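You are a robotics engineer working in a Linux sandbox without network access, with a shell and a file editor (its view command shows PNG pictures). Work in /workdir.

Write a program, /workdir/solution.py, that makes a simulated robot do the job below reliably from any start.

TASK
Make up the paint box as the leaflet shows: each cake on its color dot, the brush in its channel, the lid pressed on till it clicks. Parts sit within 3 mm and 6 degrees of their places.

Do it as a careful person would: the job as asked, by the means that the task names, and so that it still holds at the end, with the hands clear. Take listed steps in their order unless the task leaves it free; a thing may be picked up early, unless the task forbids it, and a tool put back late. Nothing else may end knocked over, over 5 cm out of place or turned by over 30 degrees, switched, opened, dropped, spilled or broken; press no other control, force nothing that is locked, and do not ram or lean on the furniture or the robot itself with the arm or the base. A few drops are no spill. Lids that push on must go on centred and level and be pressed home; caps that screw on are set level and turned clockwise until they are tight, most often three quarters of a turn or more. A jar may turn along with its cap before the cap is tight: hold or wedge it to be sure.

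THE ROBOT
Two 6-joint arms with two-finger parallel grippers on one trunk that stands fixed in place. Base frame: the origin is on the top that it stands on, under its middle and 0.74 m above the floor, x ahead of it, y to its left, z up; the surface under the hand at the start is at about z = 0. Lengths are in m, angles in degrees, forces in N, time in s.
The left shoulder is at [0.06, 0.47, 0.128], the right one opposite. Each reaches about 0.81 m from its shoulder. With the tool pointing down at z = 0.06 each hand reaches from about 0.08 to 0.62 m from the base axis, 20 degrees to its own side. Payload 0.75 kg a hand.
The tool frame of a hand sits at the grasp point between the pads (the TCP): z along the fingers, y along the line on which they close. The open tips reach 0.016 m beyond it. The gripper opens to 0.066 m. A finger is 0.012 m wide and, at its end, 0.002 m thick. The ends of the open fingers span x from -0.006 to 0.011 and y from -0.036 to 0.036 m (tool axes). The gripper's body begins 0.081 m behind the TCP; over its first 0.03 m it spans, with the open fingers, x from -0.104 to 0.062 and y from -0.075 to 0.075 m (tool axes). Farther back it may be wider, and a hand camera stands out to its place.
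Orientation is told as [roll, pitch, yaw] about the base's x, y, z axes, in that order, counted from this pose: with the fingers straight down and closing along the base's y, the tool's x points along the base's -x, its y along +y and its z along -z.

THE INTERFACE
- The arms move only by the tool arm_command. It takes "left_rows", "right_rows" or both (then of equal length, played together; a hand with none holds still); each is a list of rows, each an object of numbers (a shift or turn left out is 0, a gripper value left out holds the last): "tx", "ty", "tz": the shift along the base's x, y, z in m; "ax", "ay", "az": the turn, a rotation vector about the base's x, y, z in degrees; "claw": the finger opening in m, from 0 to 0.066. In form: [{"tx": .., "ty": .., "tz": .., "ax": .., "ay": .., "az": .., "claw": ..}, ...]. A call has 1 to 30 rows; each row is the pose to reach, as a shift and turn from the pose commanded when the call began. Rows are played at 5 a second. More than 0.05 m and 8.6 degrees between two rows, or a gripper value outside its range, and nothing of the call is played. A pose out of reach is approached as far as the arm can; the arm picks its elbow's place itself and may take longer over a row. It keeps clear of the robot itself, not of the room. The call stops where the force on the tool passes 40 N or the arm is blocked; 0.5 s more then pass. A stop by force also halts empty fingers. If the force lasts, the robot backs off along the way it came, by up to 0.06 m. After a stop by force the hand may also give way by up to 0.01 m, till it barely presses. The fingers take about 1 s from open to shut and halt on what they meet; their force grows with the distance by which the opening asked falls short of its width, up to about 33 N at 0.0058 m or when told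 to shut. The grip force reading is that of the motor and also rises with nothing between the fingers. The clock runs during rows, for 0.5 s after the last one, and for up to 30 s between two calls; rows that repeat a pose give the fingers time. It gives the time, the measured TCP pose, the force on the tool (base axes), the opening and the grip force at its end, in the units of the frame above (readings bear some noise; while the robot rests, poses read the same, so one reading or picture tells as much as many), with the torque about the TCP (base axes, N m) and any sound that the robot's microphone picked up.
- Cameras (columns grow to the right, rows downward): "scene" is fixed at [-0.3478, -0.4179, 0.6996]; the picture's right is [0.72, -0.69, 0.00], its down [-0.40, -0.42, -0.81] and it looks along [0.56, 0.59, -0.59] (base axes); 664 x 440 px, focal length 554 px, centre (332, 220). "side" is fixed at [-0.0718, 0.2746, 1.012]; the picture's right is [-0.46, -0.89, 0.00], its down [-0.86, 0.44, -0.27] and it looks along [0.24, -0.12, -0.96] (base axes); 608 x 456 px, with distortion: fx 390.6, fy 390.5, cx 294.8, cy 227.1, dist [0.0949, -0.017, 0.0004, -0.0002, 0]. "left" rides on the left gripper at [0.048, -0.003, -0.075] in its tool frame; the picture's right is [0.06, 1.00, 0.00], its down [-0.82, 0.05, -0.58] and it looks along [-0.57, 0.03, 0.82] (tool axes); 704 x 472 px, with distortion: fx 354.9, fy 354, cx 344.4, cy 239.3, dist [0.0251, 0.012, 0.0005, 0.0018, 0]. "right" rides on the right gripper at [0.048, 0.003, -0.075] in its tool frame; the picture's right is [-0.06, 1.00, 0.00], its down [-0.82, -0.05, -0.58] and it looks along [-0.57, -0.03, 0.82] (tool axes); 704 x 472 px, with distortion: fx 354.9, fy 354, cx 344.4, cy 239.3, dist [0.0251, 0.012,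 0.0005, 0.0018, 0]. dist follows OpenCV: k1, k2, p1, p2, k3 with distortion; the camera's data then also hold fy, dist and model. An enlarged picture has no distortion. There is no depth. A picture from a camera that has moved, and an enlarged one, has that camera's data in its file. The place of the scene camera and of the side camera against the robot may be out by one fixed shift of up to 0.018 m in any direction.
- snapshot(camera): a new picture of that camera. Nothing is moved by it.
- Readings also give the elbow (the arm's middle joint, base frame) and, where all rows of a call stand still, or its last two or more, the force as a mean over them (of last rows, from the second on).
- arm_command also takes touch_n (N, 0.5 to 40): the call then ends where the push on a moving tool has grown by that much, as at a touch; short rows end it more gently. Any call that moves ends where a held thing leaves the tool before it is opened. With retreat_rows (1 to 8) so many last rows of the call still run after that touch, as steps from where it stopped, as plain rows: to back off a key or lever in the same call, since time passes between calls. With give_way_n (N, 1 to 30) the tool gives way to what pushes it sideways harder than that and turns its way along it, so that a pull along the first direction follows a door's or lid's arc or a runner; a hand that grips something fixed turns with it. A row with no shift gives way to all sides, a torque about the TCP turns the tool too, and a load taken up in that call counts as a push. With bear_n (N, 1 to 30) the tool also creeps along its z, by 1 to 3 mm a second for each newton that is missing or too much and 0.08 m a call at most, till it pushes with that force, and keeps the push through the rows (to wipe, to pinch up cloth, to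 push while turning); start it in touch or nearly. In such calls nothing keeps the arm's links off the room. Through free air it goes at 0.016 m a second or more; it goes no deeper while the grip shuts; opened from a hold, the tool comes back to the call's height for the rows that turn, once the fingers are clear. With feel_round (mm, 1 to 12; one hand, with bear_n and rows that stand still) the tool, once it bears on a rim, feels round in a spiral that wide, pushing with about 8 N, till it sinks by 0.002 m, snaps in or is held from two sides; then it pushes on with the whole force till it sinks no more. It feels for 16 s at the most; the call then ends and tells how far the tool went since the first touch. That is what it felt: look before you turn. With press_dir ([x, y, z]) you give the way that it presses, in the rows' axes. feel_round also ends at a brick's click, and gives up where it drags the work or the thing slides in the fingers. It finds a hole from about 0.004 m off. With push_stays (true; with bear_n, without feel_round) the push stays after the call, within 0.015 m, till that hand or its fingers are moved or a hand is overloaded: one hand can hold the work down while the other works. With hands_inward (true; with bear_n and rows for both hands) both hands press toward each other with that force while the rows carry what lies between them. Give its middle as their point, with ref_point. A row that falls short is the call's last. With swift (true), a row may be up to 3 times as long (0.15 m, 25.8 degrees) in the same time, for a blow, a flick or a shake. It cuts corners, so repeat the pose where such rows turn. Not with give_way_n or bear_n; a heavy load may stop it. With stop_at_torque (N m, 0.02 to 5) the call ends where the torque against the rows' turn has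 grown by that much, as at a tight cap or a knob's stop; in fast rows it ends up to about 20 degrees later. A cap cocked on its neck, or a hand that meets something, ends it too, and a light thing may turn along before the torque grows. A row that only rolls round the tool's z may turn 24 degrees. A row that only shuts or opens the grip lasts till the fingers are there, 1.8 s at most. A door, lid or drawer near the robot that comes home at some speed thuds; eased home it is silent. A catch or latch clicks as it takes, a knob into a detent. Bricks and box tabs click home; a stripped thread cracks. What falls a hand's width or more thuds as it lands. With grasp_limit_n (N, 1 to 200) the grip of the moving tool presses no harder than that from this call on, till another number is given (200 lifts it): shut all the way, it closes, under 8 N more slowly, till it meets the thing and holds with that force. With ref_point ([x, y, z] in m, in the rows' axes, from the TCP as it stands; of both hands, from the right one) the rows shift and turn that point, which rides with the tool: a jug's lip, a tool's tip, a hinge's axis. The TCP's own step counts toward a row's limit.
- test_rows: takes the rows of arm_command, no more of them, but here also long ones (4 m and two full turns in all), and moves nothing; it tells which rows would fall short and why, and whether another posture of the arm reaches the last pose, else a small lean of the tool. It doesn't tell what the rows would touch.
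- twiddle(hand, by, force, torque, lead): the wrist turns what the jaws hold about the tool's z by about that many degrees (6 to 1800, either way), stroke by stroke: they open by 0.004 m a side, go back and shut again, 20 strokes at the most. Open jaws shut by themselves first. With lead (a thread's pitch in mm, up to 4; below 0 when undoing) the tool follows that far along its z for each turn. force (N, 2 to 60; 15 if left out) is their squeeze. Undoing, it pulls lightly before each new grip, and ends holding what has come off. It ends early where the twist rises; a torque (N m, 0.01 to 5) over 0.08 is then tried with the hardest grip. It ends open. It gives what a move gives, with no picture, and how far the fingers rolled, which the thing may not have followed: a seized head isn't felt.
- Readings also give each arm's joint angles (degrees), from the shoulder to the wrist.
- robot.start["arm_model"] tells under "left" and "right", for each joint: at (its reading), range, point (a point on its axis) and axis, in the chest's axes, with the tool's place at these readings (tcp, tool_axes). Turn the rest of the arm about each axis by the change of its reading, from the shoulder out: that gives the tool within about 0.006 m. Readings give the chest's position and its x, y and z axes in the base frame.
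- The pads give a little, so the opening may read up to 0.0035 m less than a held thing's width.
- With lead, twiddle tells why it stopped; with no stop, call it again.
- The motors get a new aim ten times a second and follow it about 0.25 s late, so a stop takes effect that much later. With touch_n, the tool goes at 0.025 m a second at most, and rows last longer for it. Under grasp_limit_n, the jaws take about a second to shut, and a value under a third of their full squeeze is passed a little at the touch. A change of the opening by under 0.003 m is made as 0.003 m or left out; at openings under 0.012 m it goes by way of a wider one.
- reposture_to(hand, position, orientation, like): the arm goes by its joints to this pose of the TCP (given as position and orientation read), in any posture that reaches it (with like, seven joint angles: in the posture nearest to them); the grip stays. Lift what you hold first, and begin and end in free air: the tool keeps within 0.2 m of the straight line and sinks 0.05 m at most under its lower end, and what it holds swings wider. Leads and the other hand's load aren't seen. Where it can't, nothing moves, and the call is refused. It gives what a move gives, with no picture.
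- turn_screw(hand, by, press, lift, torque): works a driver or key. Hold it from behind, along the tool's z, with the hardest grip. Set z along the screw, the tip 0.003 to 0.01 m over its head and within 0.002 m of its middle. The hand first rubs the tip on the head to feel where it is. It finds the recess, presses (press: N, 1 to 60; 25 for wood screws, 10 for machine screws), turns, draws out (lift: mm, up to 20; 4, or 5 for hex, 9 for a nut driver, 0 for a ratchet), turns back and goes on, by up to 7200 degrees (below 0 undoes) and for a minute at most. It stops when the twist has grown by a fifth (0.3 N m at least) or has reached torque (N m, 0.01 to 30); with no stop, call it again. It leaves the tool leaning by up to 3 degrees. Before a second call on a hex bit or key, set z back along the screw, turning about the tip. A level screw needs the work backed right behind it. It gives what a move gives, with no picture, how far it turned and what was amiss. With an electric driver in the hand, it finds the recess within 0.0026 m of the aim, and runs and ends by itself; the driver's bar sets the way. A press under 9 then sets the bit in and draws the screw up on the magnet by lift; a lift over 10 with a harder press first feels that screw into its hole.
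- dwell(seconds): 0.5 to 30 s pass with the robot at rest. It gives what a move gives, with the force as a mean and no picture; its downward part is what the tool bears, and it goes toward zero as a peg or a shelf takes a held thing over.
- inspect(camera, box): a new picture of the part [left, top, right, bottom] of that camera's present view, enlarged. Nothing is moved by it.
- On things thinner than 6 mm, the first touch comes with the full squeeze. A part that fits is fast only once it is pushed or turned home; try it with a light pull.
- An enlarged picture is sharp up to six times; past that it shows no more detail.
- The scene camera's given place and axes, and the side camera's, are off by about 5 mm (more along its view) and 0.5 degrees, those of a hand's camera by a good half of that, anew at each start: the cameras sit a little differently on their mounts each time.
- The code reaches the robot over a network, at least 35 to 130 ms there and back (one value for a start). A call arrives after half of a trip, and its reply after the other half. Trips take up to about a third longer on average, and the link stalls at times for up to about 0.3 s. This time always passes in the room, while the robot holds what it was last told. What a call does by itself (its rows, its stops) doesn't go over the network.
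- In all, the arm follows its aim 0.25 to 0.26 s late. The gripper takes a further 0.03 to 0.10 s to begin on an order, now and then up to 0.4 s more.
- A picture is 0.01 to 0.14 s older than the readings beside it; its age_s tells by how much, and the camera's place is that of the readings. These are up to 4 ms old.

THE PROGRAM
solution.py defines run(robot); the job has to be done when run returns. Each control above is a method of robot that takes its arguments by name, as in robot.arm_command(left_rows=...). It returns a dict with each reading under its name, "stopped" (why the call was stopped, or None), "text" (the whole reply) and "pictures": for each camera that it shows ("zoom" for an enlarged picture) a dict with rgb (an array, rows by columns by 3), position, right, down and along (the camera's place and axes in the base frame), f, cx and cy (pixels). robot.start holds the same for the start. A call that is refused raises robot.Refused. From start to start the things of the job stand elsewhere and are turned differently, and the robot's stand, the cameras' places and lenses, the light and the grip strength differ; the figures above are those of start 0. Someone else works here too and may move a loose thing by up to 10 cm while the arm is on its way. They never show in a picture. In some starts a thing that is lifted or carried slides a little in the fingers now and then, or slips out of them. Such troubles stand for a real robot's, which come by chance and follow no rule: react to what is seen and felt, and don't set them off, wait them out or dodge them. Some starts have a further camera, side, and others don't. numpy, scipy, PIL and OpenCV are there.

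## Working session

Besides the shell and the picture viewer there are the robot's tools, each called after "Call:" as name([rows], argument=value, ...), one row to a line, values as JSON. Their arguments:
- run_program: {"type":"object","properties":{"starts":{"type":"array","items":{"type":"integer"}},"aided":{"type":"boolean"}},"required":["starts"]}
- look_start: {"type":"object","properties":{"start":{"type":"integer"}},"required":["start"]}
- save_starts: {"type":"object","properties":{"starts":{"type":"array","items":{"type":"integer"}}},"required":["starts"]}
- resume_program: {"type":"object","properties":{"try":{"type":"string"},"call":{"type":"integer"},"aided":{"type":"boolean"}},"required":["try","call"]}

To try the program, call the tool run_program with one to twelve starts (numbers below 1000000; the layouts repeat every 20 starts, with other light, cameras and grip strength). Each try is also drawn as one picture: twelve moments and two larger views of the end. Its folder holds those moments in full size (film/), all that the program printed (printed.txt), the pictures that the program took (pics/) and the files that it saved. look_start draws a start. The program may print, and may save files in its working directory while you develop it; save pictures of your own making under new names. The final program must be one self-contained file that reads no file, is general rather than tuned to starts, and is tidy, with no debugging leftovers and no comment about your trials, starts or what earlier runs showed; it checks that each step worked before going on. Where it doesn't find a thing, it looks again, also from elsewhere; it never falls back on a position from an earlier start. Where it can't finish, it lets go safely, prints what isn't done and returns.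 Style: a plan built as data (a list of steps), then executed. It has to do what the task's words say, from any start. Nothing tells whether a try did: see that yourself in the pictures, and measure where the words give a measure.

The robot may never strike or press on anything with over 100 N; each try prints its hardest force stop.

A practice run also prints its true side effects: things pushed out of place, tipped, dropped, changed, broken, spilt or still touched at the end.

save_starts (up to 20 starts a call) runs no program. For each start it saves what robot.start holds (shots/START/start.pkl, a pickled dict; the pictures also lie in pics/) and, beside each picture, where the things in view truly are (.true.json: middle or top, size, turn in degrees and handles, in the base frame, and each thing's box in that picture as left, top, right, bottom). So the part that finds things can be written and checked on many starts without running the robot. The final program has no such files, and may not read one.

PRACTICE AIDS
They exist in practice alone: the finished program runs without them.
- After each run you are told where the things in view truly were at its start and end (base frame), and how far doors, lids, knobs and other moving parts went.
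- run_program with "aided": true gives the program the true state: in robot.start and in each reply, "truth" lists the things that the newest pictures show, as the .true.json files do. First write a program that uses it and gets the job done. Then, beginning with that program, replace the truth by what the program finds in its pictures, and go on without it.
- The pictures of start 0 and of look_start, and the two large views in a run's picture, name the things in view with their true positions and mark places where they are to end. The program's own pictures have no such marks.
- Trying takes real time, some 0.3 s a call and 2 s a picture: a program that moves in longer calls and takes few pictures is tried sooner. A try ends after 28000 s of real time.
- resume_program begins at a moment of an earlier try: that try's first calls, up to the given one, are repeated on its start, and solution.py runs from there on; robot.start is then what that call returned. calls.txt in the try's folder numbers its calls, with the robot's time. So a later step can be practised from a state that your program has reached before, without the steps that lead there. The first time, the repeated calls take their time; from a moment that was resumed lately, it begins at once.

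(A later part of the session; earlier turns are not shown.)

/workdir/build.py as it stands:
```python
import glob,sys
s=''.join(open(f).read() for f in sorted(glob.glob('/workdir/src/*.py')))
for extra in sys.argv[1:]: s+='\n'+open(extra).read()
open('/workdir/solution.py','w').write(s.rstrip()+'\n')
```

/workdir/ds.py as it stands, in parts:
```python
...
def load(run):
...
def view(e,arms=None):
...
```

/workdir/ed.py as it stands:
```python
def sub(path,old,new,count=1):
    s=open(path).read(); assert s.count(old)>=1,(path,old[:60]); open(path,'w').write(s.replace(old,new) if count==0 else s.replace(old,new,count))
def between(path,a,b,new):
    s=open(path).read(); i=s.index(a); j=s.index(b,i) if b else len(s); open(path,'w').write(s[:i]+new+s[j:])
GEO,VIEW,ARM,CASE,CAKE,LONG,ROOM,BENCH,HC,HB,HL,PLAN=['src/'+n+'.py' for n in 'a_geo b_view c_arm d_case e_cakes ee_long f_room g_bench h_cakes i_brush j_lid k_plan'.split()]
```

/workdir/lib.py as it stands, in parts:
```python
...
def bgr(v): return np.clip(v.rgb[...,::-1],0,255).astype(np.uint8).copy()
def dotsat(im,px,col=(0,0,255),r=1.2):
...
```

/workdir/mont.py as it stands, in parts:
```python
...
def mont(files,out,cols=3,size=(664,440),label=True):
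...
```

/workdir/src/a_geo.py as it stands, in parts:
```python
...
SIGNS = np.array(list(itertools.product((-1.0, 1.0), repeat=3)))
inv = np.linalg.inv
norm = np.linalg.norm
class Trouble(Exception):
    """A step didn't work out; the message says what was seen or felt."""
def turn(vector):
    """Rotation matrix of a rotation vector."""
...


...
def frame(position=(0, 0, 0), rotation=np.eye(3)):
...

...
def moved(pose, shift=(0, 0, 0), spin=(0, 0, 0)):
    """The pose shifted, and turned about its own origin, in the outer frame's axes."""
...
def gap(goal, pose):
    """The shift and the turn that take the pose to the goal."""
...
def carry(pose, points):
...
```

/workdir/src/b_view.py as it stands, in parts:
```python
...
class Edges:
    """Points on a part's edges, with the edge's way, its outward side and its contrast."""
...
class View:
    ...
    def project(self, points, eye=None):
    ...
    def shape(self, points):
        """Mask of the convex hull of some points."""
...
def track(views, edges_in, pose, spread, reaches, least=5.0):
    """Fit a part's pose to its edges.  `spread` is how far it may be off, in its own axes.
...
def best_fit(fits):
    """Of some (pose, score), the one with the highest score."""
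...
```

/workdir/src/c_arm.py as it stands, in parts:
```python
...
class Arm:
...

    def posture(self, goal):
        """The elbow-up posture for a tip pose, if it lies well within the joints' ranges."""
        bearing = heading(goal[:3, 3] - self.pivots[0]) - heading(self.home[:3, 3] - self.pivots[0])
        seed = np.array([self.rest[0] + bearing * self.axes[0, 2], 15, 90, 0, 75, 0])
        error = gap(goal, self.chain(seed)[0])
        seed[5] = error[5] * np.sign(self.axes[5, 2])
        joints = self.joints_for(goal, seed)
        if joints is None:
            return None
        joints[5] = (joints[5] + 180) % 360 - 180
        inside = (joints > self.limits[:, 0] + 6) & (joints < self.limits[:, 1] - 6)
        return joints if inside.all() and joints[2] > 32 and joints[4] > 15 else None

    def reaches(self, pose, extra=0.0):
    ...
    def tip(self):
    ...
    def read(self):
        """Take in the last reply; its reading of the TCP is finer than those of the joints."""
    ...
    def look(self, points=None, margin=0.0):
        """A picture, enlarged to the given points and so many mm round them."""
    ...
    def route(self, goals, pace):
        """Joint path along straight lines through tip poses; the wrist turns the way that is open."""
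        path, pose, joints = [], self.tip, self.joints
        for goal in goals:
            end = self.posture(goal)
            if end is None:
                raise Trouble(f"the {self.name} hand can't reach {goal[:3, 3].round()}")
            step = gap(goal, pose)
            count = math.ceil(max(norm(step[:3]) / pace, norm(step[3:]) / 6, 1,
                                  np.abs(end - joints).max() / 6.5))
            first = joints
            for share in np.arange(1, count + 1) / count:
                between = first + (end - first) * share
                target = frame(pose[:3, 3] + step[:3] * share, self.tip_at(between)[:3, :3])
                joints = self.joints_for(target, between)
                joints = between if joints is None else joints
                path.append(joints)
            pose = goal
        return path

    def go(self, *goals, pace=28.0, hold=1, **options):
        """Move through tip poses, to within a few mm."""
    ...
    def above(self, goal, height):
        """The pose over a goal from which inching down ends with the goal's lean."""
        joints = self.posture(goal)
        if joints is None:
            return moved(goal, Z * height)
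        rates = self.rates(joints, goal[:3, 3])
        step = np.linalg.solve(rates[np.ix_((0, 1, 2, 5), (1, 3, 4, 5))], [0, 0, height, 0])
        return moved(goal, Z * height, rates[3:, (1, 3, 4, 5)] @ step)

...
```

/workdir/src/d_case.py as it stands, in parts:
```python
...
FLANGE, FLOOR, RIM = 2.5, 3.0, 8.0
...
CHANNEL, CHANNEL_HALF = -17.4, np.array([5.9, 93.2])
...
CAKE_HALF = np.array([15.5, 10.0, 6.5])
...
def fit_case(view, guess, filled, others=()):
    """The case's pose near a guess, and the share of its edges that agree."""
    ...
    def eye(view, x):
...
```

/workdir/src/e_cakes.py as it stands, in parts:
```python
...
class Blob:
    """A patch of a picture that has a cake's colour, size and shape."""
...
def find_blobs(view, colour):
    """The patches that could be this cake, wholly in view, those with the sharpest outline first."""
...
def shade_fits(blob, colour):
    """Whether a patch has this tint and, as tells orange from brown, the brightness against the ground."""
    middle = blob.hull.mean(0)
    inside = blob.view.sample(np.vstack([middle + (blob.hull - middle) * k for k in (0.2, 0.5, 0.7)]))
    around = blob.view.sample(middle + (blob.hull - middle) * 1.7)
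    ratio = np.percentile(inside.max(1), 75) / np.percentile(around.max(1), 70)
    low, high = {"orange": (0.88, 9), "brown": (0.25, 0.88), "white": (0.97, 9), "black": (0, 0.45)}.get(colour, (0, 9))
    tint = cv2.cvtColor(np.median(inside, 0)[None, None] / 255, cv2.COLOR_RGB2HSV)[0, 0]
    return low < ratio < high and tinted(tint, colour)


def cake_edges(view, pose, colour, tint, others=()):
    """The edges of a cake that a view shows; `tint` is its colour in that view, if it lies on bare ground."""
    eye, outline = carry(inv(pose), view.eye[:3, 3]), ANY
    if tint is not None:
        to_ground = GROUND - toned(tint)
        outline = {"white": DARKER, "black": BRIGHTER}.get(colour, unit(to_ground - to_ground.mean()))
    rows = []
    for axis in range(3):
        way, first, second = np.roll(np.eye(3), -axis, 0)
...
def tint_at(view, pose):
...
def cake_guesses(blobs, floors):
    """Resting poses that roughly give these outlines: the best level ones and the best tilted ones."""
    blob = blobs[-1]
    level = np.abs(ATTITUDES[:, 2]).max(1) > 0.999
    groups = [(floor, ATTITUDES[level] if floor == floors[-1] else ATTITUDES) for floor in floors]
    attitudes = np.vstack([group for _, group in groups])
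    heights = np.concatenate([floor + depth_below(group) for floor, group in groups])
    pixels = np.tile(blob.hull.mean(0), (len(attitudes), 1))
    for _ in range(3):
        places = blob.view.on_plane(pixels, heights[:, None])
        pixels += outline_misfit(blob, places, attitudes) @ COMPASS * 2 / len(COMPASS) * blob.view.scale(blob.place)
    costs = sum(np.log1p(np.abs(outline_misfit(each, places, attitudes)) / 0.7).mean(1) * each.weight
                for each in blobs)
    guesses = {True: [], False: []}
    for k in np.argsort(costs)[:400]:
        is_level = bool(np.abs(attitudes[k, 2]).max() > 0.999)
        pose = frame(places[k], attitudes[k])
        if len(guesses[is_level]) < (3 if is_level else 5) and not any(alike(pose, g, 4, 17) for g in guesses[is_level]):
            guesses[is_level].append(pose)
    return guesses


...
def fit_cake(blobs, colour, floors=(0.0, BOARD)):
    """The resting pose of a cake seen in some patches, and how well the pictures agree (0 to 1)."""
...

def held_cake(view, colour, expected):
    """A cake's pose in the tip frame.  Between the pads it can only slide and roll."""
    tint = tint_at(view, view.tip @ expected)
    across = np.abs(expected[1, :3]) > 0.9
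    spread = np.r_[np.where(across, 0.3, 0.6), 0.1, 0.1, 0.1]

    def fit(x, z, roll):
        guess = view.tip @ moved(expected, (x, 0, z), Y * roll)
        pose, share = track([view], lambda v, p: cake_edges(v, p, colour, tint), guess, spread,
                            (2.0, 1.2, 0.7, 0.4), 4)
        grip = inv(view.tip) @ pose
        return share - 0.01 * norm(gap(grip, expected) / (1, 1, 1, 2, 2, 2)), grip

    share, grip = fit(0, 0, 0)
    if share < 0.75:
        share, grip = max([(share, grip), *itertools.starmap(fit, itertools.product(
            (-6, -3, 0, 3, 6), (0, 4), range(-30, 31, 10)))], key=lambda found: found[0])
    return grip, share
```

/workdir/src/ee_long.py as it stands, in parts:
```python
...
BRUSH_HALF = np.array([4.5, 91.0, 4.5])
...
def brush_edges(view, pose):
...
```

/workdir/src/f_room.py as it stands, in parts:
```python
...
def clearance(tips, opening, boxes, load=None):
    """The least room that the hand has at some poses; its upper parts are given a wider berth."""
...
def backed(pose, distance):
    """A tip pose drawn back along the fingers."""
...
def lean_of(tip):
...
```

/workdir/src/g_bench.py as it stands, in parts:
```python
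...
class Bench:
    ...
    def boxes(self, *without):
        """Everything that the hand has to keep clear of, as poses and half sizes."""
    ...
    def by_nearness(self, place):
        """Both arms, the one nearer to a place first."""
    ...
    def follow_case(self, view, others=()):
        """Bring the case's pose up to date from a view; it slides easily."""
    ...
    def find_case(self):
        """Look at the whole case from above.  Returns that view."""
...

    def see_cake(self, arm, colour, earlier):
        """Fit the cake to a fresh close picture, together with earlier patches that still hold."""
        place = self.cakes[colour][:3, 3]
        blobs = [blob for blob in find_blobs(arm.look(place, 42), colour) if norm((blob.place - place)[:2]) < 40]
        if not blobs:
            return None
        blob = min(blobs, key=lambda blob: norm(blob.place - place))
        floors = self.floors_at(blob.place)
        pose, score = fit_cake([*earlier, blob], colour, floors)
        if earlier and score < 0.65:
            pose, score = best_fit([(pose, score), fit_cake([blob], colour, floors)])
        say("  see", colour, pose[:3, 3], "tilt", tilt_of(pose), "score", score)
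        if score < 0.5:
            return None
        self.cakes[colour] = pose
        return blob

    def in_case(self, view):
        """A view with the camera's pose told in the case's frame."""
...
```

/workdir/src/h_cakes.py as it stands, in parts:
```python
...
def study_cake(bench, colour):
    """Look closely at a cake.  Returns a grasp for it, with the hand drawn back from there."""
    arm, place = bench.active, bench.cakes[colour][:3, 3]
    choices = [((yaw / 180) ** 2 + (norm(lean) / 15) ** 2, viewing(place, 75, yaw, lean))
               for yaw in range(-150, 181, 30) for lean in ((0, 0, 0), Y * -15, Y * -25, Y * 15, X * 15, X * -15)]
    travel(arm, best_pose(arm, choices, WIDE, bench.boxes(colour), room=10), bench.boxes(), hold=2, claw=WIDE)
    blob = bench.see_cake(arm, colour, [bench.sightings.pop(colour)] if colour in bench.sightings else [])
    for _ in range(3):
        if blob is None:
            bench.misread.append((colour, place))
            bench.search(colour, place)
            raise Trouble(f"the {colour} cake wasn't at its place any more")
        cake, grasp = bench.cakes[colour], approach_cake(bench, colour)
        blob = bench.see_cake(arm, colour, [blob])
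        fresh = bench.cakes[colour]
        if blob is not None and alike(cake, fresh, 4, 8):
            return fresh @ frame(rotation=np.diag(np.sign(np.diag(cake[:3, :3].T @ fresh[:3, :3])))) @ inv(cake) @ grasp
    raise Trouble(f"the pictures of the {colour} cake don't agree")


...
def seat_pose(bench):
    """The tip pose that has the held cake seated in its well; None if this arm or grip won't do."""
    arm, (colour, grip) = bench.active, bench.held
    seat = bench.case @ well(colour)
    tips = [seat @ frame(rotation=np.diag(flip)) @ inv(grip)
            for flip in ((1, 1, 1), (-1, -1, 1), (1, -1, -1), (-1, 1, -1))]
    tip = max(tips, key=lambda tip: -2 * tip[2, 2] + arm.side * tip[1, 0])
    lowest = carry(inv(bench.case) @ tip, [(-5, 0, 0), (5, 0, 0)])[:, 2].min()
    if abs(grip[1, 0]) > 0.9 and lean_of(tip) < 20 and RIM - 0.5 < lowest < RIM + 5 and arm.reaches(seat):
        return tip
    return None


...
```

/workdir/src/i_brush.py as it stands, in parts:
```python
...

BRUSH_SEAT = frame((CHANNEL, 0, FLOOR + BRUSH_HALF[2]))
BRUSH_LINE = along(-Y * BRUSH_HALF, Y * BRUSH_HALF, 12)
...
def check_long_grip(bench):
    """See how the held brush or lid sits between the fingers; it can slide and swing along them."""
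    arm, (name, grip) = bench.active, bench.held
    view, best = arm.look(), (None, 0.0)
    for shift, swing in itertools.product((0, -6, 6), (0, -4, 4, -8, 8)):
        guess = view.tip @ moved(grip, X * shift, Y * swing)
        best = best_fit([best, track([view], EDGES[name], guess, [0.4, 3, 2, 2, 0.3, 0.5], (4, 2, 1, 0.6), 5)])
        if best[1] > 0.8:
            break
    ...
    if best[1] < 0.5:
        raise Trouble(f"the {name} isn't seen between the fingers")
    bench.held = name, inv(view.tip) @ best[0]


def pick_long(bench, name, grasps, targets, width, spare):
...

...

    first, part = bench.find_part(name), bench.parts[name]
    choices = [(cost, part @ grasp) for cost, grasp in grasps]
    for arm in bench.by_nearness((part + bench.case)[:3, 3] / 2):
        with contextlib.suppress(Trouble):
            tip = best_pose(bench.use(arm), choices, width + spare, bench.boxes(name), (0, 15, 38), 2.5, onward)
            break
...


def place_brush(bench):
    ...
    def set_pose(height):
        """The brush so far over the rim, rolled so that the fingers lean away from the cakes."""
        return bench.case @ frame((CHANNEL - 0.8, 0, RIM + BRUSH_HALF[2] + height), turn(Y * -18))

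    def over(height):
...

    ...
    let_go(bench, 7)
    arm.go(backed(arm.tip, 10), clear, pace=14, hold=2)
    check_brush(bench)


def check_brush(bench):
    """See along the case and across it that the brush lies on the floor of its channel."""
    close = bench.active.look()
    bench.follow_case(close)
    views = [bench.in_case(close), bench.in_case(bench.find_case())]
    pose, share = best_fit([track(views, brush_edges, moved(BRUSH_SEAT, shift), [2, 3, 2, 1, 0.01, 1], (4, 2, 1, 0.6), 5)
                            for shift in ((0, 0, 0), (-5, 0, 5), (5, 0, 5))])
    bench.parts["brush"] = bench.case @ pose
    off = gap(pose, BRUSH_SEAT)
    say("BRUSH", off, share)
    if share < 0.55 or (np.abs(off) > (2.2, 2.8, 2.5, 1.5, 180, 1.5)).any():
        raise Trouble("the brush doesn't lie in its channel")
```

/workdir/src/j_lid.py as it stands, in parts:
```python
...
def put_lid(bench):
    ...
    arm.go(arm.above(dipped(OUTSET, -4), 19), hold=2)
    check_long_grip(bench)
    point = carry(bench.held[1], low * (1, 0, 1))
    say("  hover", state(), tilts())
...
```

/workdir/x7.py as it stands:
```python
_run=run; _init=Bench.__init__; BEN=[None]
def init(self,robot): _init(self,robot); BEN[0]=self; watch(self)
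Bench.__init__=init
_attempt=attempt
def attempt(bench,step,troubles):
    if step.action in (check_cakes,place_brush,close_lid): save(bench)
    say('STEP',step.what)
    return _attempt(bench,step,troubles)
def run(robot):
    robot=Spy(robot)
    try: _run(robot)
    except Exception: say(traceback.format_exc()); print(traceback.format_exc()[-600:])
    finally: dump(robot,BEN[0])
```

```bash
cd /workdir && for s in 41 43 47; do echo "== $s"; grep -B5 -A8 -m1 TROUBLE runs/021_start$s/log.txt | cut -c1-170; done; echo == 49; grep -B4 -A7 "TROUBLE put" runs/021_start49/log.txt | cut -c1-150
```

```text
== 41
 204| 48   see red [371.75 -344.68 11.87] tilt 18.06 score 0.84
 213| 49   see red [371.68 -344.75 11.84] tilt 18.14 score 0.94
 216| 49   grasp off [-0.56 0.22 0.50 0.68 -1.08 0.36] lean 9.85 reach 335.88
 217| 49   held 30.90
 219| 50   grip [-0.25 0.12 -0.85] [0.33 0.12 -0.05 0.01 9.99 -0.01] 0.32
 219| 50 TROUBLE put the red cake on its dot the red cake isn't seen between the fingers
 221| 50   set down [320.77 -0.73 15.50] lean 2.41 tilt 0.00
 226| 51   grip [-5.31 -0.34 3.25] [-4.72 -0.34 4.05 0.01 -10.00 -0.02] 0.57
 231| 51   down [0.04 0.62 2.75]
 237| 52   find case [-0.02 -0.09 -0.01 0.00 0.00 0.08] 1.00
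 237| 52 red left [325.32 -0.45 13.94]
 243| 53   see red [321.06 -1.98 14.64] tilt 0.28 score 1.03
 247| 54   see red [320.88 -1.84 15.38] tilt 0.46 score 1.00
 250| 54   grasp off [-0.28 0.33 0.13 -0.86 -0.07 -0.04] lean 0.19 reach 539.11
== 43
  87| 27   see white [193.97 274.04 15.17] tilt 33.79 score 0.90
  91| 27   grasp off [-0.22 0.07 -0.51 -1.13 -0.45 -0.02] lean 25.75 reach 237.63
  92| 27   held 30.80
  94| 28   grip [-0.47 -0.17 -0.28] [-0.67 -0.17 -0.32 0.01 0.01 -0.02] 0.35
  98| 29   grip [0.11 -0.14 -0.20] [0.58 0.03 0.08 0.00 0.00 -0.00] 0.30
  98| 29 TROUBLE put the white cake on its dot the white cake isn't seen between the fingers
 101| 29   set down [363.95 201.77 15.50] lean 1.38 tilt 0.00
 105| 30   grip [-0.54 -0.10 -0.43] [-0.08 0.06 -0.15 0.00 0.01 -0.01] 0.37
 110| 30   down [0.21 -0.93 1.99]
 118| 31   find case [-0.13 -0.23 -0.17 0.00 0.00 0.02] 1.00
 118| 31 white left [364.24 200.89 17.63]
 124| 32   see white [364.27 200.77 15.95] tilt 0.23 score 1.04
 128| 33   see white [364.18 200.70 15.90] tilt 0.16 score 1.03
 132| 33   grasp off [0.51 -1.09 -0.33 -0.82 -0.81 0.06] lean 0.07 reach 406.34
== 47
 546|101   case [0.00 -0.27 0.24 0.00 0.00 -0.11] 0.83
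 546|101   SEATED? blue [2.67 -0.16 2.74 0.49 -10.43 -1.11] 0.98
 554|101   grasp off [-0.33 -0.10 -0.60 0.65 -0.77 0.00] lean 2.43 reach 519.72
 555|101   held 30.80
 557|102   grip [0.21 -0.35 0.19] [0.11 -0.35 0.05 0.00 -0.00 -0.01] 0.30
 557|102 TROUBLE put the blue cake on its dot the blue cake isn't seen between the fingers
 559|102   set down [221.38 11.06 15.50] lean 1.24 tilt 0.00
 563|103   grip [0.34 -0.35 0.14] [0.24 -0.35 0.01 0.00 -0.00 -0.01] 0.34
 565|103    [arm_command] stopped in row 5 (right hand): the force on the tool changed by as much as was asked; the commanded pose now lies on the row's line, as far alon
 573|104   find case [0.10 -0.12 0.27 0.00 0.00 -0.07] 1.00
 573|104 blue left [221.09 9.43 16.70]
 577|105   see blue [220.80 9.79 14.91] tilt 0.11 score 0.95
 581|106   see blue [220.65 9.75 15.91] tilt 0.07 score 0.96
 584|106   grasp off [-0.20 0.49 -0.59 -0.70 -0.21 -0.35] lean 0.04 reach 487.47
== 49
 311| 57 STEP put the black cake on its dot
 311| 57 black left [420.61 206.39 13.34]
 318| 58   see black [420.23 206.71 13.08] tilt 26.94 score 0.85
 342| 59   see black [420.06 207.02 13.08] tilt 27.05 score 0.74
 342| 59 TROUBLE put the black cake on its dot the left hand can't reach [421. 207.  30.]
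 349| 60   find case [-0.27 0.13 -0.02 0.00 0.00 0.04] 1.00
 349| 60 black left [420.06 207.02 13.08]
 356| 61   see black [420.30 206.71 12.45] tilt 26.38 score 0.88
 380| 62   see black [419.36 206.85 12.52] tilt 26.63 score 0.93
 384| 62   grasp off [0.55 -0.71 -1.04 -0.48 -1.07 -0.22] lean 27.78 reach 446.54
 385| 62   held 29.90
 385| 62 TROUBLE put the black cake on its dot the left hand can't reach [414. 216.  54.]
 389| 62   set down [214.29 230.61 17.64] lean 31.79 tilt 15.00
 395| 63   grip [-0.96 0.02 3.51] [0.53 0.02 0.48 0.00 -0.02 -0.01] 0.93
 398| 63   down [0.31 -0.16 0.01]
 406| 64   find case [-0.08 0.17 0.07 0.00 0.00 0.01] 1.00
 406| 64 black left [213.81 230.55 17.54]
 412| 65   see black [217.24 230.41 14.52] tilt 0.02 score 1.03
 416| 66   see black [217.18 230.52 14.36] tilt 0.00 score 1.03
```

```bash
cd /workdir && echo == 40; awk '/STEP put the white/{f=1} /STEP put the yellow/{exit} f' runs/021_start40/log.txt | grep -v test_rows | cut -c1-200|head -40;  grep -B12 -A4 "TROUBLE put the black" runs/021_start40/log.txt | grep -v test_rows| cut -c1-150; echo == 48;  grep -B6 -A6 "TROUBLE" runs/021_start48/log.txt | grep -v test_rows| cut -c1-150
```

```text
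== 40
  77| 25 STEP put the white cake on its dot
  77| 25 white left [273.96 94.47 15.37]
 117| 34 TROUBLE put the white cake on its dot the white cake wasn't at its place any more
 122| 35   find case [0.73 0.14 -0.16 0.00 0.00 -0.08] 1.00
 122| 35 white left [87.72 333.83 8.31]
 138| 36   see white [88.96 334.09 7.29] tilt 0.02 score 0.84
 189| 36    [arm_command] left hand out of reach, approached as far as the arm can: row 2 (row 2: the arm would meet the robot's body; short by 0.007 m and 7.0 degrees)
 189| 36 TROUBLE put the white cake on its dot the left hand was stopped: out of reach
 193| 37   find case [-0.10 -0.20 -0.14 0.00 0.00 0.01] 1.00
 193| 37 white left [88.96 334.09 7.29]
 209| 38   see white [89.03 334.47 7.11] tilt 0.01 score 1.00
 261| 39   see white [89.10 334.39 7.07] tilt 0.15 score 0.92
 264| 39   grasp off [-0.65 0.95 -0.71 -1.96 -0.69 -0.13] lean 9.86 reach 138.66
 265| 39   held 19.00
 267| 40   grip [-0.73 0.17 2.66] [-1.67 0.17 1.54 0.00 -0.00 -0.00] 0.73
 268| 40   set down [291.60 347.82 16.74] lean 7.01 tilt 5.00
 272| 41   grip [-0.62 0.06 2.10] [0.11 -0.10 -0.56 0.00 0.00 -0.01] 0.60
 275| 41   down [-0.16 0.19 -0.72]
 277| 41 white left [291.30 347.95 16.59]
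 281| 42   see white [290.17 347.99 15.45] tilt 0.10 score 0.99
 285| 43   see white [290.20 347.96 15.43] tilt 0.16 score 0.99
 288| 43   grasp off [0.58 -0.18 -0.87 -0.81 -1.71 -0.24] lean 0.15 reach 260.77
 289| 43   held 30.00
 291| 44   grip [0.84 -0.01 0.20] [0.65 -0.01 -0.15 0.03 -0.04 -0.08] 0.95
 296| 45   grip [0.82 -0.03 0.13] [-0.02 -0.02 -0.08 0.01 -0.01 -0.03] 0.90
 296| 45   case [-0.67 -0.88 -0.21 0.00 0.00 0.12] 0.81
 296| 45   hover [-1.00 1.00] [2.61 1.34 15.49]
 298| 45   near [2.72 3.04 4.54]
 299| 45   dipped [1.92 1.94 -3.75] [0.20 0.00 -1.00]
 300| 45   slid [-0.47 -1.03] [-0.20 0.80 -1.10]
 304| 46   case [-1.09 2.05 -0.12 0.00 0.00 0.27] 0.93
 308| 47   case [-0.35 0.80 0.35 0.00 0.00 -0.11] 0.99
 308| 47   SEATED? white [-0.08 -0.07 -0.08 -1.68 -1.05 -0.05] 0.98
 513| 75   dipped [2.73 2.11 -3.66] [-0.60 0.50 -1.80]
 514| 75   slid [-0.09 0.01] [-0.40 -0.30 -0.70]
 518| 76   case [-0.64 1.28 -0.04 0.00 0.00 0.08] 0.90
 522| 77   case [-0.74 0.41 0.30 0.00 0.00 -0.16] 0.90
 522| 77   SEATED? red [0.18 0.16 0.13 0.61 -0.85 0.61] 0.95
 522| 77 STEP put the black cake on its dot
 522| 77 black left [397.54 303.02 8.09]
 528| 78   see black [395.42 303.45 13.02] tilt 0.20 score 0.86
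 536| 79   see black [395.47 304.35 15.88] tilt 0.28 score 0.78
 539| 79   grasp off [0.68 -0.25 0.46 -0.67 -1.24 -0.03] lean 14.59 reach 374.37
 540| 79   held 30.00
 542| 80   grip [0.18 0.07 0.09] [-0.04 0.07 -0.00 -0.03 0.00 0.07] 1.00
 542| 80 TROUBLE put the black cake on its dot the left hand can't reach [274. -47.  58.]
 544| 80   set down [204.21 -51.46 16.27] lean 9.55 tilt 5.00
 549| 81   grip [0.36 0.02 0.57] [0.18 -0.05 0.47 0.01 -0.00 -0.02] 0.99
 554| 81   down [-0.30 -0.53 0.46]
 560| 82   find case [0.59 -0.04 -0.09 0.00 0.00 0.07] 1.00
== 48
 623|105 TROUBLE put the brown cake on its dot the brown cake wasn't found
 629|106   find case [-0.12 -0.47 -0.15 0.00 0.00 -0.01] 1.00
 683|116 brown right [214.45 -258.66 15.99]
 687|117   see brown [213.82 -258.04 15.71] tilt 0.18 score 0.88
 691|118   see brown [213.74 -258.04 16.73] tilt 0.07 score 0.77
```

```bash
cd /workdir && awk '/STEP put the brown/{f=1} /STEP put the green/{exit} f' runs/021_start48/log.txt | grep -v test_rows | cut -c1-200|head -24; cat > t.py <<'E'
exec(open('ds.py').read())
def say(*a): pass
ims=[]
for s,i in ((41,50),(41,51),(43,28),(43,30),(47,102),(47,103)):
    d,arms=load('runs/021_start%d'%s); e=d['log'][i]; v=view(e); c,g=e['state']['held']
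    im=bgr(v); E=cake_edges(v,v.tip@g,c,None); dotsat(im,v.project(carry(v.tip@g,E.points)),(255,255,0),2); ims.append(im)
mont(ims,'v/a.png',3,(470,315))
E
python3 t.py
```

```text
 436| 72 STEP put the brown cake on its dot
 436| 72 brown left [403.47 271.55 7.21]
 443| 73   see brown [395.93 270.98 16.59] tilt 0.06 score 0.97
 449| 74   see brown [395.85 271.11 17.08] tilt 0.15 score 1.02
 453| 74   grasp off [0.01 -0.44 -0.90 -1.16 -0.76 -0.18] lean 0.18 reach 390.21
 454| 74   held 30.00
 456| 75   grip [0.17 0.09 1.00] [0.06 0.09 0.61 -0.03 -0.01 0.07] 0.91
 457| 75   set down [317.43 3.35 15.50] lean 0.95 tilt 0.00
 462| 76   grip [0.42 0.03 2.48] [0.25 -0.06 1.48 0.00 -0.07 0.00] 0.98
 467| 76   down [0.30 -0.39 1.83]
 469| 76 brown right [317.49 2.92 15.85]
 475| 77   see brown [317.49 2.93 14.85] tilt 0.03 score 0.73
 479| 78   see brown [317.55 2.98 14.50] tilt 0.02 score 0.75
 482| 78   grasp off [0.26 -0.42 1.39 0.20 -0.43 -0.11] lean 0.05 reach 538.37
 483| 78   held 30.00
 485| 79   grip [-0.38 0.32 -2.05] [-0.14 0.32 -0.16 -0.02 -0.07 0.03] 1.00
 486| 79   set down [213.91 -258.47 15.50] lean 0.47 tilt 0.00
 490| 80   grip [-0.39 0.33 -2.03] [-0.02 0.02 0.03 -0.02 -0.04 0.04] 1.00
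 495| 80   down [0.40 0.59 1.00]
 497| 80 brown right [214.36 -257.80 16.46]
 501| 81   see brown [213.97 -258.28 15.87] tilt 0.16 score 1.02
 623|105 TROUBLE put the brown cake on its dot the brown cake wasn't found
 629|106   find case [-0.12 -0.47 -0.15 0.00 0.00 -0.01] 1.00
 683|116 brown right [214.45 -258.66 15.99]
```

View /workdir/v/a.png

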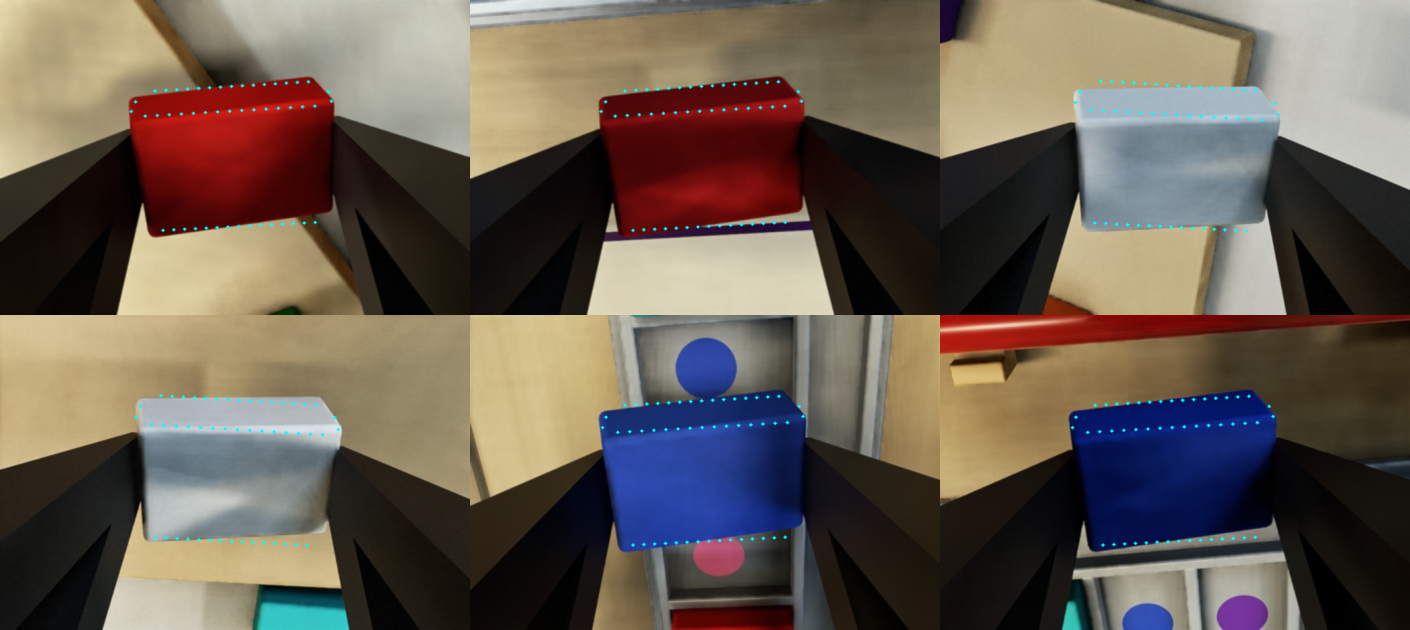

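```bash
cd /workdir && cat > t.py <<'E'
exec(open('ds.py').read())
def say(*a): pass
ims=[]
d,arms=load('runs/021_start48')
for i in (78,81,82):
    e=d['log'][i]; v=view(e); ims.append(bgr(v))
    print(i,len(find_blobs(v,'brown')))
    p=e['state']['cakes']['brown']; t=tint_at(v,p); print(t,cv2.cvtColor(t[None,None]/255,cv2.COLOR_RGB2HSV))
    q,s=track([v],lambda v,p:cake_edges(v,p,'brown',t),p,[2,2,1,.3,.3,3],(2,1.5,.8,.5),4); print(gap(q,p),s)
mont(ims,'v/a.png',3,(470,315))
E
python3 t.py
```

```text
78 1
[74.92 37.81 20.2 ] [[[19.3   0.73  0.29]]]
[-0.09  0.09 -0.1   0.    0.02  0.04] 0.7538461538461538
81 1
[66.23 31.14 13.67] [[[19.94  0.79  0.26]]]
[-0.57 -0.58  0.01  0.02 -0.15 -0.45] 1.0
82 0
[40.08 17.58  7.11] [[[19.05  0.82  0.16]]]
[ 0.05  0.44  0.35 -0.   -0.03  0.03] 0.8769230769230769
```

View /workdir/v/a.png

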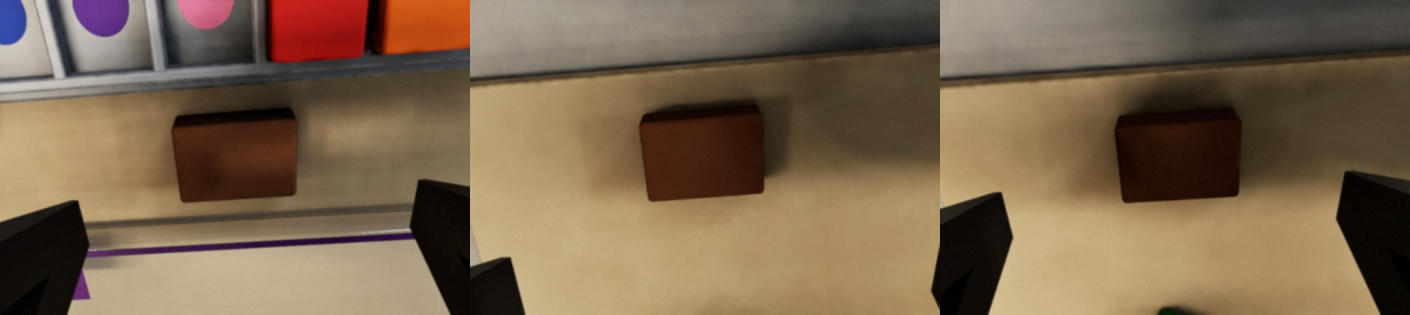

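```bash
cd /workdir && cat > t.py <<'E'
exec(open('ds.py').read())
def say(*a): pass
def E(v,p):
    x=brush_edges(v,p); x.ratios=False; return x
for s in range(40,50):
    d,arms=load('runs/021_start%d'%s); L=d['log']; T=open('runs/021_start%d/log.txt'%s).read().split('\n')
    ix=lambda key:[int(l.split('|')[1].split()[0]) for l in T if key in l]
    out=[]
    for i in [ix('find brush')[1],ix('refit brush')[0]]+ix('grip brush')[:2]:
        e=L[i]; v=view(e); st=L[i+1]['state']
        p0=v.tip@st['held'][1] if e['state']['held'] else st['parts']['brush']
        sp=[0.4,3,2,2,.3,.5] if e['state']['held'] else [2,2,1,1,.5,1]
        p,a=track([v],brush_edges,p0,sp,(4,2,1,.6),5); q,b=track([v],E,p0,sp,(4,2,1,.6),5)
        out.append('%.2f %.2f %s'%(a,b,np.round(gap(q,p)[:3],1)))
    i=ix('grip brush')[1]; e=L[i]; v=view(e); st=L[i+1]['state']
    c,sh=fit_case(v,st['case'],st['filled'],[(v.tip@st['held'][1],BRUSH_HALF)])
    out.append('case %.2f %s'%(sh,np.round(gap(c,st['case'])[[0,1,5]],1)))
    if ix('grip lid'):
        i=ix('grip lid')[1]; e=L[i]; v=view(e); st=e['state']
        c,sh=fit_case(v,st['case'],st['filled'])
        out.append('lidcase %.2f %s'%(sh,np.round(gap(c,st['case'])[[0,1,5]],1)))
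    print(s,' | '.join(out))
E
python3 t.py
```

```text
Traceback (most recent call last):
  File "/workdir/t.py", line 11, in <module>
    p0=v.tip@st['held'][1] if e['state']['held'] else st['parts']['brush']
             ~~~~~~~~~~^^^
TypeError: 'NoneType' object is not subscriptable
```

```bash
cd /workdir && sed -i "s/st=L\[i+1\]\['state'\]$/st=L[i+1]['state'] if not e['state']['held'] else e['state']/" t.py && python3 t.py
```

```text
40 1.00 1.00 [ 0.1 -0.  -0.1] | 1.00 1.00 [-0.1 -0.1 -0. ] | 1.00 0.98 [-0.  -0.5 -0.2] | 1.00 1.00 [-1.   1.8  2.7] | case 0.90 [1.3 0.2 0.1]
41 1.00 1.00 [ 0. -0. -0.] | 1.00 1.00 [ 0.   0.1 -0.3] | 0.96 1.00 [-0.  -0.1  0.4] | 0.95 0.82 [-0.6 -0.4  1.5] | case 0.96 [ 0.3 -1.1  0.1] | lidcase 0.79 [ 0.  -0.6  0. ]
42 1.00 1.00 [ 0.1  0.  -0. ] | 1.00 1.00 [-0.   0.1 -0.4] | 0.97 1.00 [-0. -0.  0.] | 0.73 1.00 [-0.9 -0.6  2. ] | case 0.98 [ 0.5 -0.3 -0. ] | lidcase 0.74 [ 0.2 -0.1 -0. ]
43 0.99 1.00 [ 0. -0.  0.] | 1.00 1.00 [-0.   0.1 -0.3] | 0.92 1.00 [-0.  -0.1  0.8] | 0.87 0.84 [-0.7 -0.4  1.8] | case 0.96 [-0.   0.1 -0.1] | lidcase 0.72 [ 0.2  0.1 -0.1]
44 1.00 1.00 [-0. -0. -0.] | 1.00 1.00 [-0.1  0.1  0.2] | 1.00 0.94 [-0.   0.   0.2] | 0.97 1.00 [-1.1  1.7  2.8] | case 0.97 [ 0.2 -0.1  0.1] | lidcase 0.81 [-0.4 -0.   0.1]
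45 0.99 1.00 [ 0.1 -0.  -0. ] | 1.00 1.00 [ 0.   0.1 -0.4] | 0.97 1.00 [ 0.  -0.1  0.4] | 0.85 0.84 [-0.5 -0.4  1.4] | case 0.98 [-0.2 -0.5  0.1] | lidcase 0.76 [ 0.3 -0.4 -0. ]
46 1.00 1.00 [-0. -0.  0.] | 1.00 1.00 [ 0.   0.1 -0.3] | 0.97 1.00 [ 0.  -0.1  0.4] | 0.89 0.85 [-0.8 -0.5  2. ] | case 0.96 [ 0.1  0.1 -0. ]
47 1.00 1.00 [ 0. -0.  0.] | 1.00 1.00 [-0.1  0.1  0.2] | 1.00 1.00 [-0.1  0.2  0.5] | 0.97 1.00 [-1.1  2.   2.7] | case 0.95 [ 0.1 -0.1 -0.1] | lidcase 0.78 [-0.3 -0.1  0. ]
48 1.00 1.00 [ 0. -0.  0.] | 1.00 1.00 [-0.   0.1 -0.4] | 0.98 1.00 [ 0.   0.  -0.1] | 0.85 0.84 [-1.  -0.5  2.6] | case 0.94 [ 0.2  0.  -0. ] | lidcase 0.71 [ 0.   0.7 -0.1]
49 1.00 1.00 [ 0.  -0.  -0.1] | 1.00 1.00 [ 0.   0.  -0.3] | 0.98 1.00 [-0.  -0.1  0.6] | 0.96 0.82 [-0.4 -0.2  1.2] | case 0.96 [0.  0.4 0.1]
```

```bash
cd /workdir && cat > t.py <<'E'
exec(open('ds.py').read())
def say(*a): pass
def E(v,p):
    x=brush_edges(v,p); x.ratios=False; return x
for s in range(40,50):
    d,arms=load('runs/021_start%d'%s); L=d['log']; T=open('runs/021_start%d/log.txt'%s).read().split('\n')
    ix=lambda key:[int(l.split('|')[1].split()[0]) for l in T if key in l]
    out=[]; I=ix('grip brush')[:2]; g0=L[I[0]]['state']['held'][1]
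    for i in I:
        e=L[i]; v=view(e); p0=v.tip@g0
        for ed in (brush_edges,E):
            p,a=track([v],ed,p0,[0.4,3,2,2,.3,.5],(4,2,1,.6),5)
            out.append('%.2f %s'%(a,np.round(gap(inv(p0)@p,np.eye(4))[:4],1)))
    print(s,' | '.join(out))
E
python3 t.py
```

```text
40 1.00 [ 0.2 -0.1  0.9  0.6] | 0.98 [ 0.1 -0.6  0.6  0.8] | 1.00 [ 0.2 -0.7 -0.5 -0.4] | 0.97 [0.  1.1 2.4 0.4]
41 0.96 [ 0.1 -0.1  0.3 -0.1] | 1.00 [ 0.1 -0.2  0.7 -0.4] | 0.93 [ 0.2 -0.1 -0.1  0. ] | 0.82 [ 0.  -0.4  1.6 -0.9]
42 0.97 [ 0.1 -0.5  0.5 -0.4] | 1.00 [ 0.1 -0.5  0.5 -0.4] | 0.77 [ 0.2 -0.3 -0.3  0.1] | 0.99 [ 0.  -0.8  2.  -1.3]
43 0.92 [0.1 0.4 0.  0.1] | 1.00 [ 0.1  0.3  0.8 -0.4] | 0.88 [ 0.2  0.4 -0.1  0.1] | 0.84 [ 0.1  0.   1.7 -0.9]
44 1.00 [-0.1  0.6  0.4  0.3] | 0.94 [-0.1  0.6  0.6  0.4] | 0.97 [-0.1  0.2 -1.  -0.9] | 1.00 [-0.2  1.9  2.   0.2]
45 0.97 [ 0.1 -0.  -0.1  0.1] | 1.00 [ 0.1 -0.1  0.3 -0.2] | 0.86 [ 0.2  0.  -0.4  0.2] | 0.84 [ 0.1 -0.3  1.1 -0.6]
46 0.97 [ 0.1 -0.   0.4 -0.1] | 1.00 [ 0.1 -0.1  0.8 -0.4] | 0.89 [ 0.2  0.1 -0.4  0.3] | 0.85 [ 0.  -0.4  1.8 -0.9]
47 1.00 [-0.  -0.   0.1  0.4] | 1.00 [-0.1  0.2  0.6  0.6] | 0.97 [-0.  -0.4 -0.9 -0.3] | 1.00 [-0.1  1.6  1.9  0.3]
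48 0.98 [-0.2  0.3  0.7 -0.3] | 1.00 [-0.2  0.4  0.5 -0.2] | 0.84 [-0.1  0.4  0.3 -0.1] | 0.84 [-0.2 -0.1  3.1 -1.7]
49 0.98 [ 0.1  0.7 -0.1  0.2] | 1.00 [ 0.   0.6  0.5 -0.2] | 0.96 [0.1 0.6 0.2 0.1] | 0.82 [ 0.   0.5  1.5 -0.7]
```

```bash
cd /workdir && cat > t.py <<'E'
exec(open('ed.py').read())
# brush
sub(HB,'BRUSH_SEAT = frame((CHANNEL, 0, FLOOR','BRUSH_SEAT = frame((CHANNEL, 0.6, FLOOR')
sub(HB,'return bench.case @ frame((CHANNEL - 0.8, 0, RIM + BRUSH_HALF[2] + height), turn(Y * -18))',
       'return bench.case @ moved(BRUSH_SEAT, (-0.8, 0, RIM - FLOOR + height), Y * -18)')
sub(HB,'''    bench.held = name, inv(view.tip) @ best[0]
''','''    bench.held = name, inv(view.tip) @ best[0]
    bench.follow_case(view, [(best[0], BRUSH_HALF)] * (name == "brush")) if over_case else None
''') if False else None
sub(HB,'''    bench.held = name, inv(view.tip) @ best[0]
''','''    bench.held = name, inv(view.tip) @ best[0]
    return view
''')
sub(HB,'''    check_long_grip(bench)
    say("  hover", gap(over(17), arm.tip))''','''    view = check_long_grip(bench)
    bench.follow_case(view, [(view.tip @ bench.held[1], BRUSH_HALF)])
    say("  hover", gap(over(17), arm.tip))''')
between(HB,'def check_brush(bench):',None,'''def check_brush(bench):
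    """See from above that the brush lies in its channel."""
    def plain_edges(view, pose):
        return Edges([brush_edges(view, pose).rows])

    view = bench.in_case(bench.find_case())
    pose, share = track([view], plain_edges, BRUSH_SEAT, [2, 3, 0.01, 0.01, 0.01, 1], (4, 2, 1), 5)
    bench.parts["brush"] = bench.case @ pose
    off = gap(pose, BRUSH_SEAT)
    say("BRUSH", off, share)
    if share < 0.6 or norm(off[:2]) > 3 or abs(off[5]) > 1.5:
        raise Trouble("the brush doesn't lie in its channel")


''')
sub(HB,'arm.go(backed(arm.tip, 10), clear, pace=14, hold=2)','arm.go(backed(arm.tip, 10), clear, pace=14)')
sub(HB,'''    choices = [(cost, part @ grasp) for cost, grasp in grasps]
''','''    boxes = bench.boxes(name)
    choices = [(cost, part @ grasp) for cost, grasp in grasps if clearance([part @ grasp], width, boxes) > -2]
''')
sub(HB,'width + spare, bench.boxes(name), (0, 15, 38), 2.5, onward)','width + spare, boxes, (0, 15, 38), 2.5, onward)')
sub(HL,'''    check_long_grip(bench)
''','''    bench.follow_case(check_long_grip(bench))
''')
# posture margins
sub(ARM,'''    def posture(self, goal):
        """The elbow-up posture for a tip pose, if it lies well within the joints' ranges."""''','''    def posture(self, goal, margin=7):
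        """The elbow-up posture for a tip pose, if it lies within the joints' ranges by a margin."""''')
sub(ARM,'''        inside = (joints > self.limits[:, 0] + 6) & (joints < self.limits[:, 1] - 6)
        return joints if inside.all() and joints[2] > 32 and joints[4] > 15 else None''','''        lowest = np.maximum(self.limits[:, 0], (-999, -999, 25, -999, 8, -999))
        return joints if ((joints > lowest + margin) & (joints < self.limits[:, 1] - margin)).all() else None''')
sub(ARM,'end = self.posture(goal)','end = self.posture(goal, 1.5)')
sub(ARM,'''        joints = self.posture(goal)
        if joints is None:
            return moved''','''        joints = self.posture(goal, 0)
        if joints is None:
            return moved''')
# seat_pose
sub(HC,'''    if abs(grip[1, 0]) > 0.9 and lean_of(tip) < 20 and RIM - 0.5 < lowest < RIM + 5 and arm.reaches(seat):''',
'''    within_reach = arm is bench.by_nearness(seat[:3, 3])[0] or arm.reaches(seat, -25)
    if within_reach and abs(grip[1, 0]) > 0.998 and lean_of(tip) < 20 and RIM - 0.5 < lowest < RIM + 5:''')
between(CAKE,'def held_cake(',None,'''def held_cake(view, colour, expected):
    """A cake's pose in the tip frame.  Between the pads it mostly slides and rolls, but it can also stick askew."""
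    tint = tint_at(view, view.tip @ expected)
    across = np.abs(expected[1, :3]) > 0.9

    def fit(x, z, roll, skew=0):
        guess = view.tip @ moved(expected, (x, 0, z), (skew, roll, 0))
        pose, share = track([view], lambda v, p: cake_edges(v, p, colour, tint), guess,
                            np.r_[np.where(across, 0.3, 0.6), [2 if skew else 0.1] * 3], (2.0, 1.2, 0.7, 0.4), 4)
        grip = inv(view.tip) @ pose
        return grip, share - 0.01 * norm(gap(grip, expected) / (1, 1, 1, 2, 2, 2))

    best = fit(0, 0, 0)
    if best[1] < 0.75:
        best = best_fit([best, *(fit(0, 0, 0, skew) for skew in (-14, -6, 6, 14))])
    if best[1] < 0.75:
        best = best_fit([best, *itertools.starmap(fit, itertools.product((-6, -3, 0, 3, 6), (0, 4), range(-30, 31, 10)))])
    return best


''')
sub(CAKE,'"brown": (0.25, 0.88)','"brown": (0.15, 0.88)')
sub(CAKE,'def cake_edges(','''def blob_by_edges(view, pose, colour):
    """The patch of a cake whose pose is nearly known, by its edges alone: shade can spoil its colour."""
    tint = tint_at(view, pose)
    pose, share = track([view], lambda v, p: cake_edges(v, p, colour, tint), pose, [2, 2, 1, 1, 1, 3], (2, 1.5, 0.8, 0.5), 4)
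    contours = cv2.findContours(view.shape(carry(pose, SIGNS * (CAKE_HALF - 0.3))), cv2.RETR_LIST, cv2.CHAIN_APPROX_NONE)[0]
    return [Blob(view, contour, colour) for contour in contours if share > 0.7]


def cake_edges(''')
sub(BENCH,'''        blobs = [blob for blob in find_blobs(arm.look(place, 42), colour) if norm((blob.place - place)[:2]) < 40]
''','''        view = arm.look(place, 42)
        blobs = [blob for blob in find_blobs(view, colour) if norm((blob.place - place)[:2]) < 40]
        if not blobs and known:
            blobs = blob_by_edges(view, self.cakes[colour], colour)
''')
sub(BENCH,'def see_cake(self, arm, colour, earlier):','def see_cake(self, arm, colour, earlier, known=False):')
sub(HC,'blob = bench.see_cake(arm, colour, [blob])','blob = bench.see_cake(arm, colour, [blob], known=True)')
sub(HC,'''    for _ in range(3):
        if blob is None:
            bench.misread.append((colour, place))
''','''    if blob is None:
        bench.misread.append((colour, place))
    for _ in range(3):
        if blob is None:
''')
E
python3 t.py; cat > t.py <<'E'
exec(open('ds.py').read())
def say(*a): pass
for s,i in ((41,50),(41,51),(43,28),(43,30),(47,102),(47,103),(40,41)):
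    d,arms=load('runs/021_start%d'%s); e=d['log'][i]; v=view(e); c,g=e['state']['held']
    f,sh=held_cake(v,c,g); print(s,i,gap(f,g),round(sh,2),f[1,:3])
d,arms=load('runs/021_start48')
e=d['log'][82]; v=view(e); p=e['state']['cakes']['brown']; print(len(find_blobs(v,'brown')))
b=blob_by_edges(v,p,'brown'); q,s=fit_cake(b,'brown'); print(gap(q,p),s)
print(arms['left'].limits)
E
python3 t.py
```

```text
41 50 [ 0.05 -0.36  0.23  8.86 -0.67 -0.28] 0.96 [ 0.99 -0.01  0.15]
41 51 [ 0.09 -0.36  0.25  8.92 -0.95 -0.25] 0.95 [ 0.99 -0.01  0.15]
43 28 [-0.88 -0.13  1.24  7.39  5.39 -1.67] 0.84 [ 0.99 -0.02  0.13]
43 30 [-0.03 -0.03  1.12 11.87  4.89  1.22] 0.72 [0.98 0.03 0.2 ]
47 102 [ 0.24 -0.36 -0.02  8.53 -0.03 -0.71] 0.96 [-0.99  0.02  0.15]
47 103 [ 0.22 -0.36  0.06  8.57 -0.16 -0.62] 0.96 [-0.99  0.01  0.15]
40 41 [ 0.03 -0.36 -0.04  6.2  -0.64  1.28] 0.63 [-0.   -0.99  0.11]
1
[ 0.06  0.44  0.35  0.01 -0.15  0.01] 0.8566168660027411
[[-175.  175.]
 [-104.   70.]
 [   2.  178.]
 [-175.  175.]
 [-105.  126.]
 [-175.  175.]]
```

```bash
cd /workdir && python3 build.py dev.py x7.py && python3 -c "import solution"
```

```text
(no output)
```

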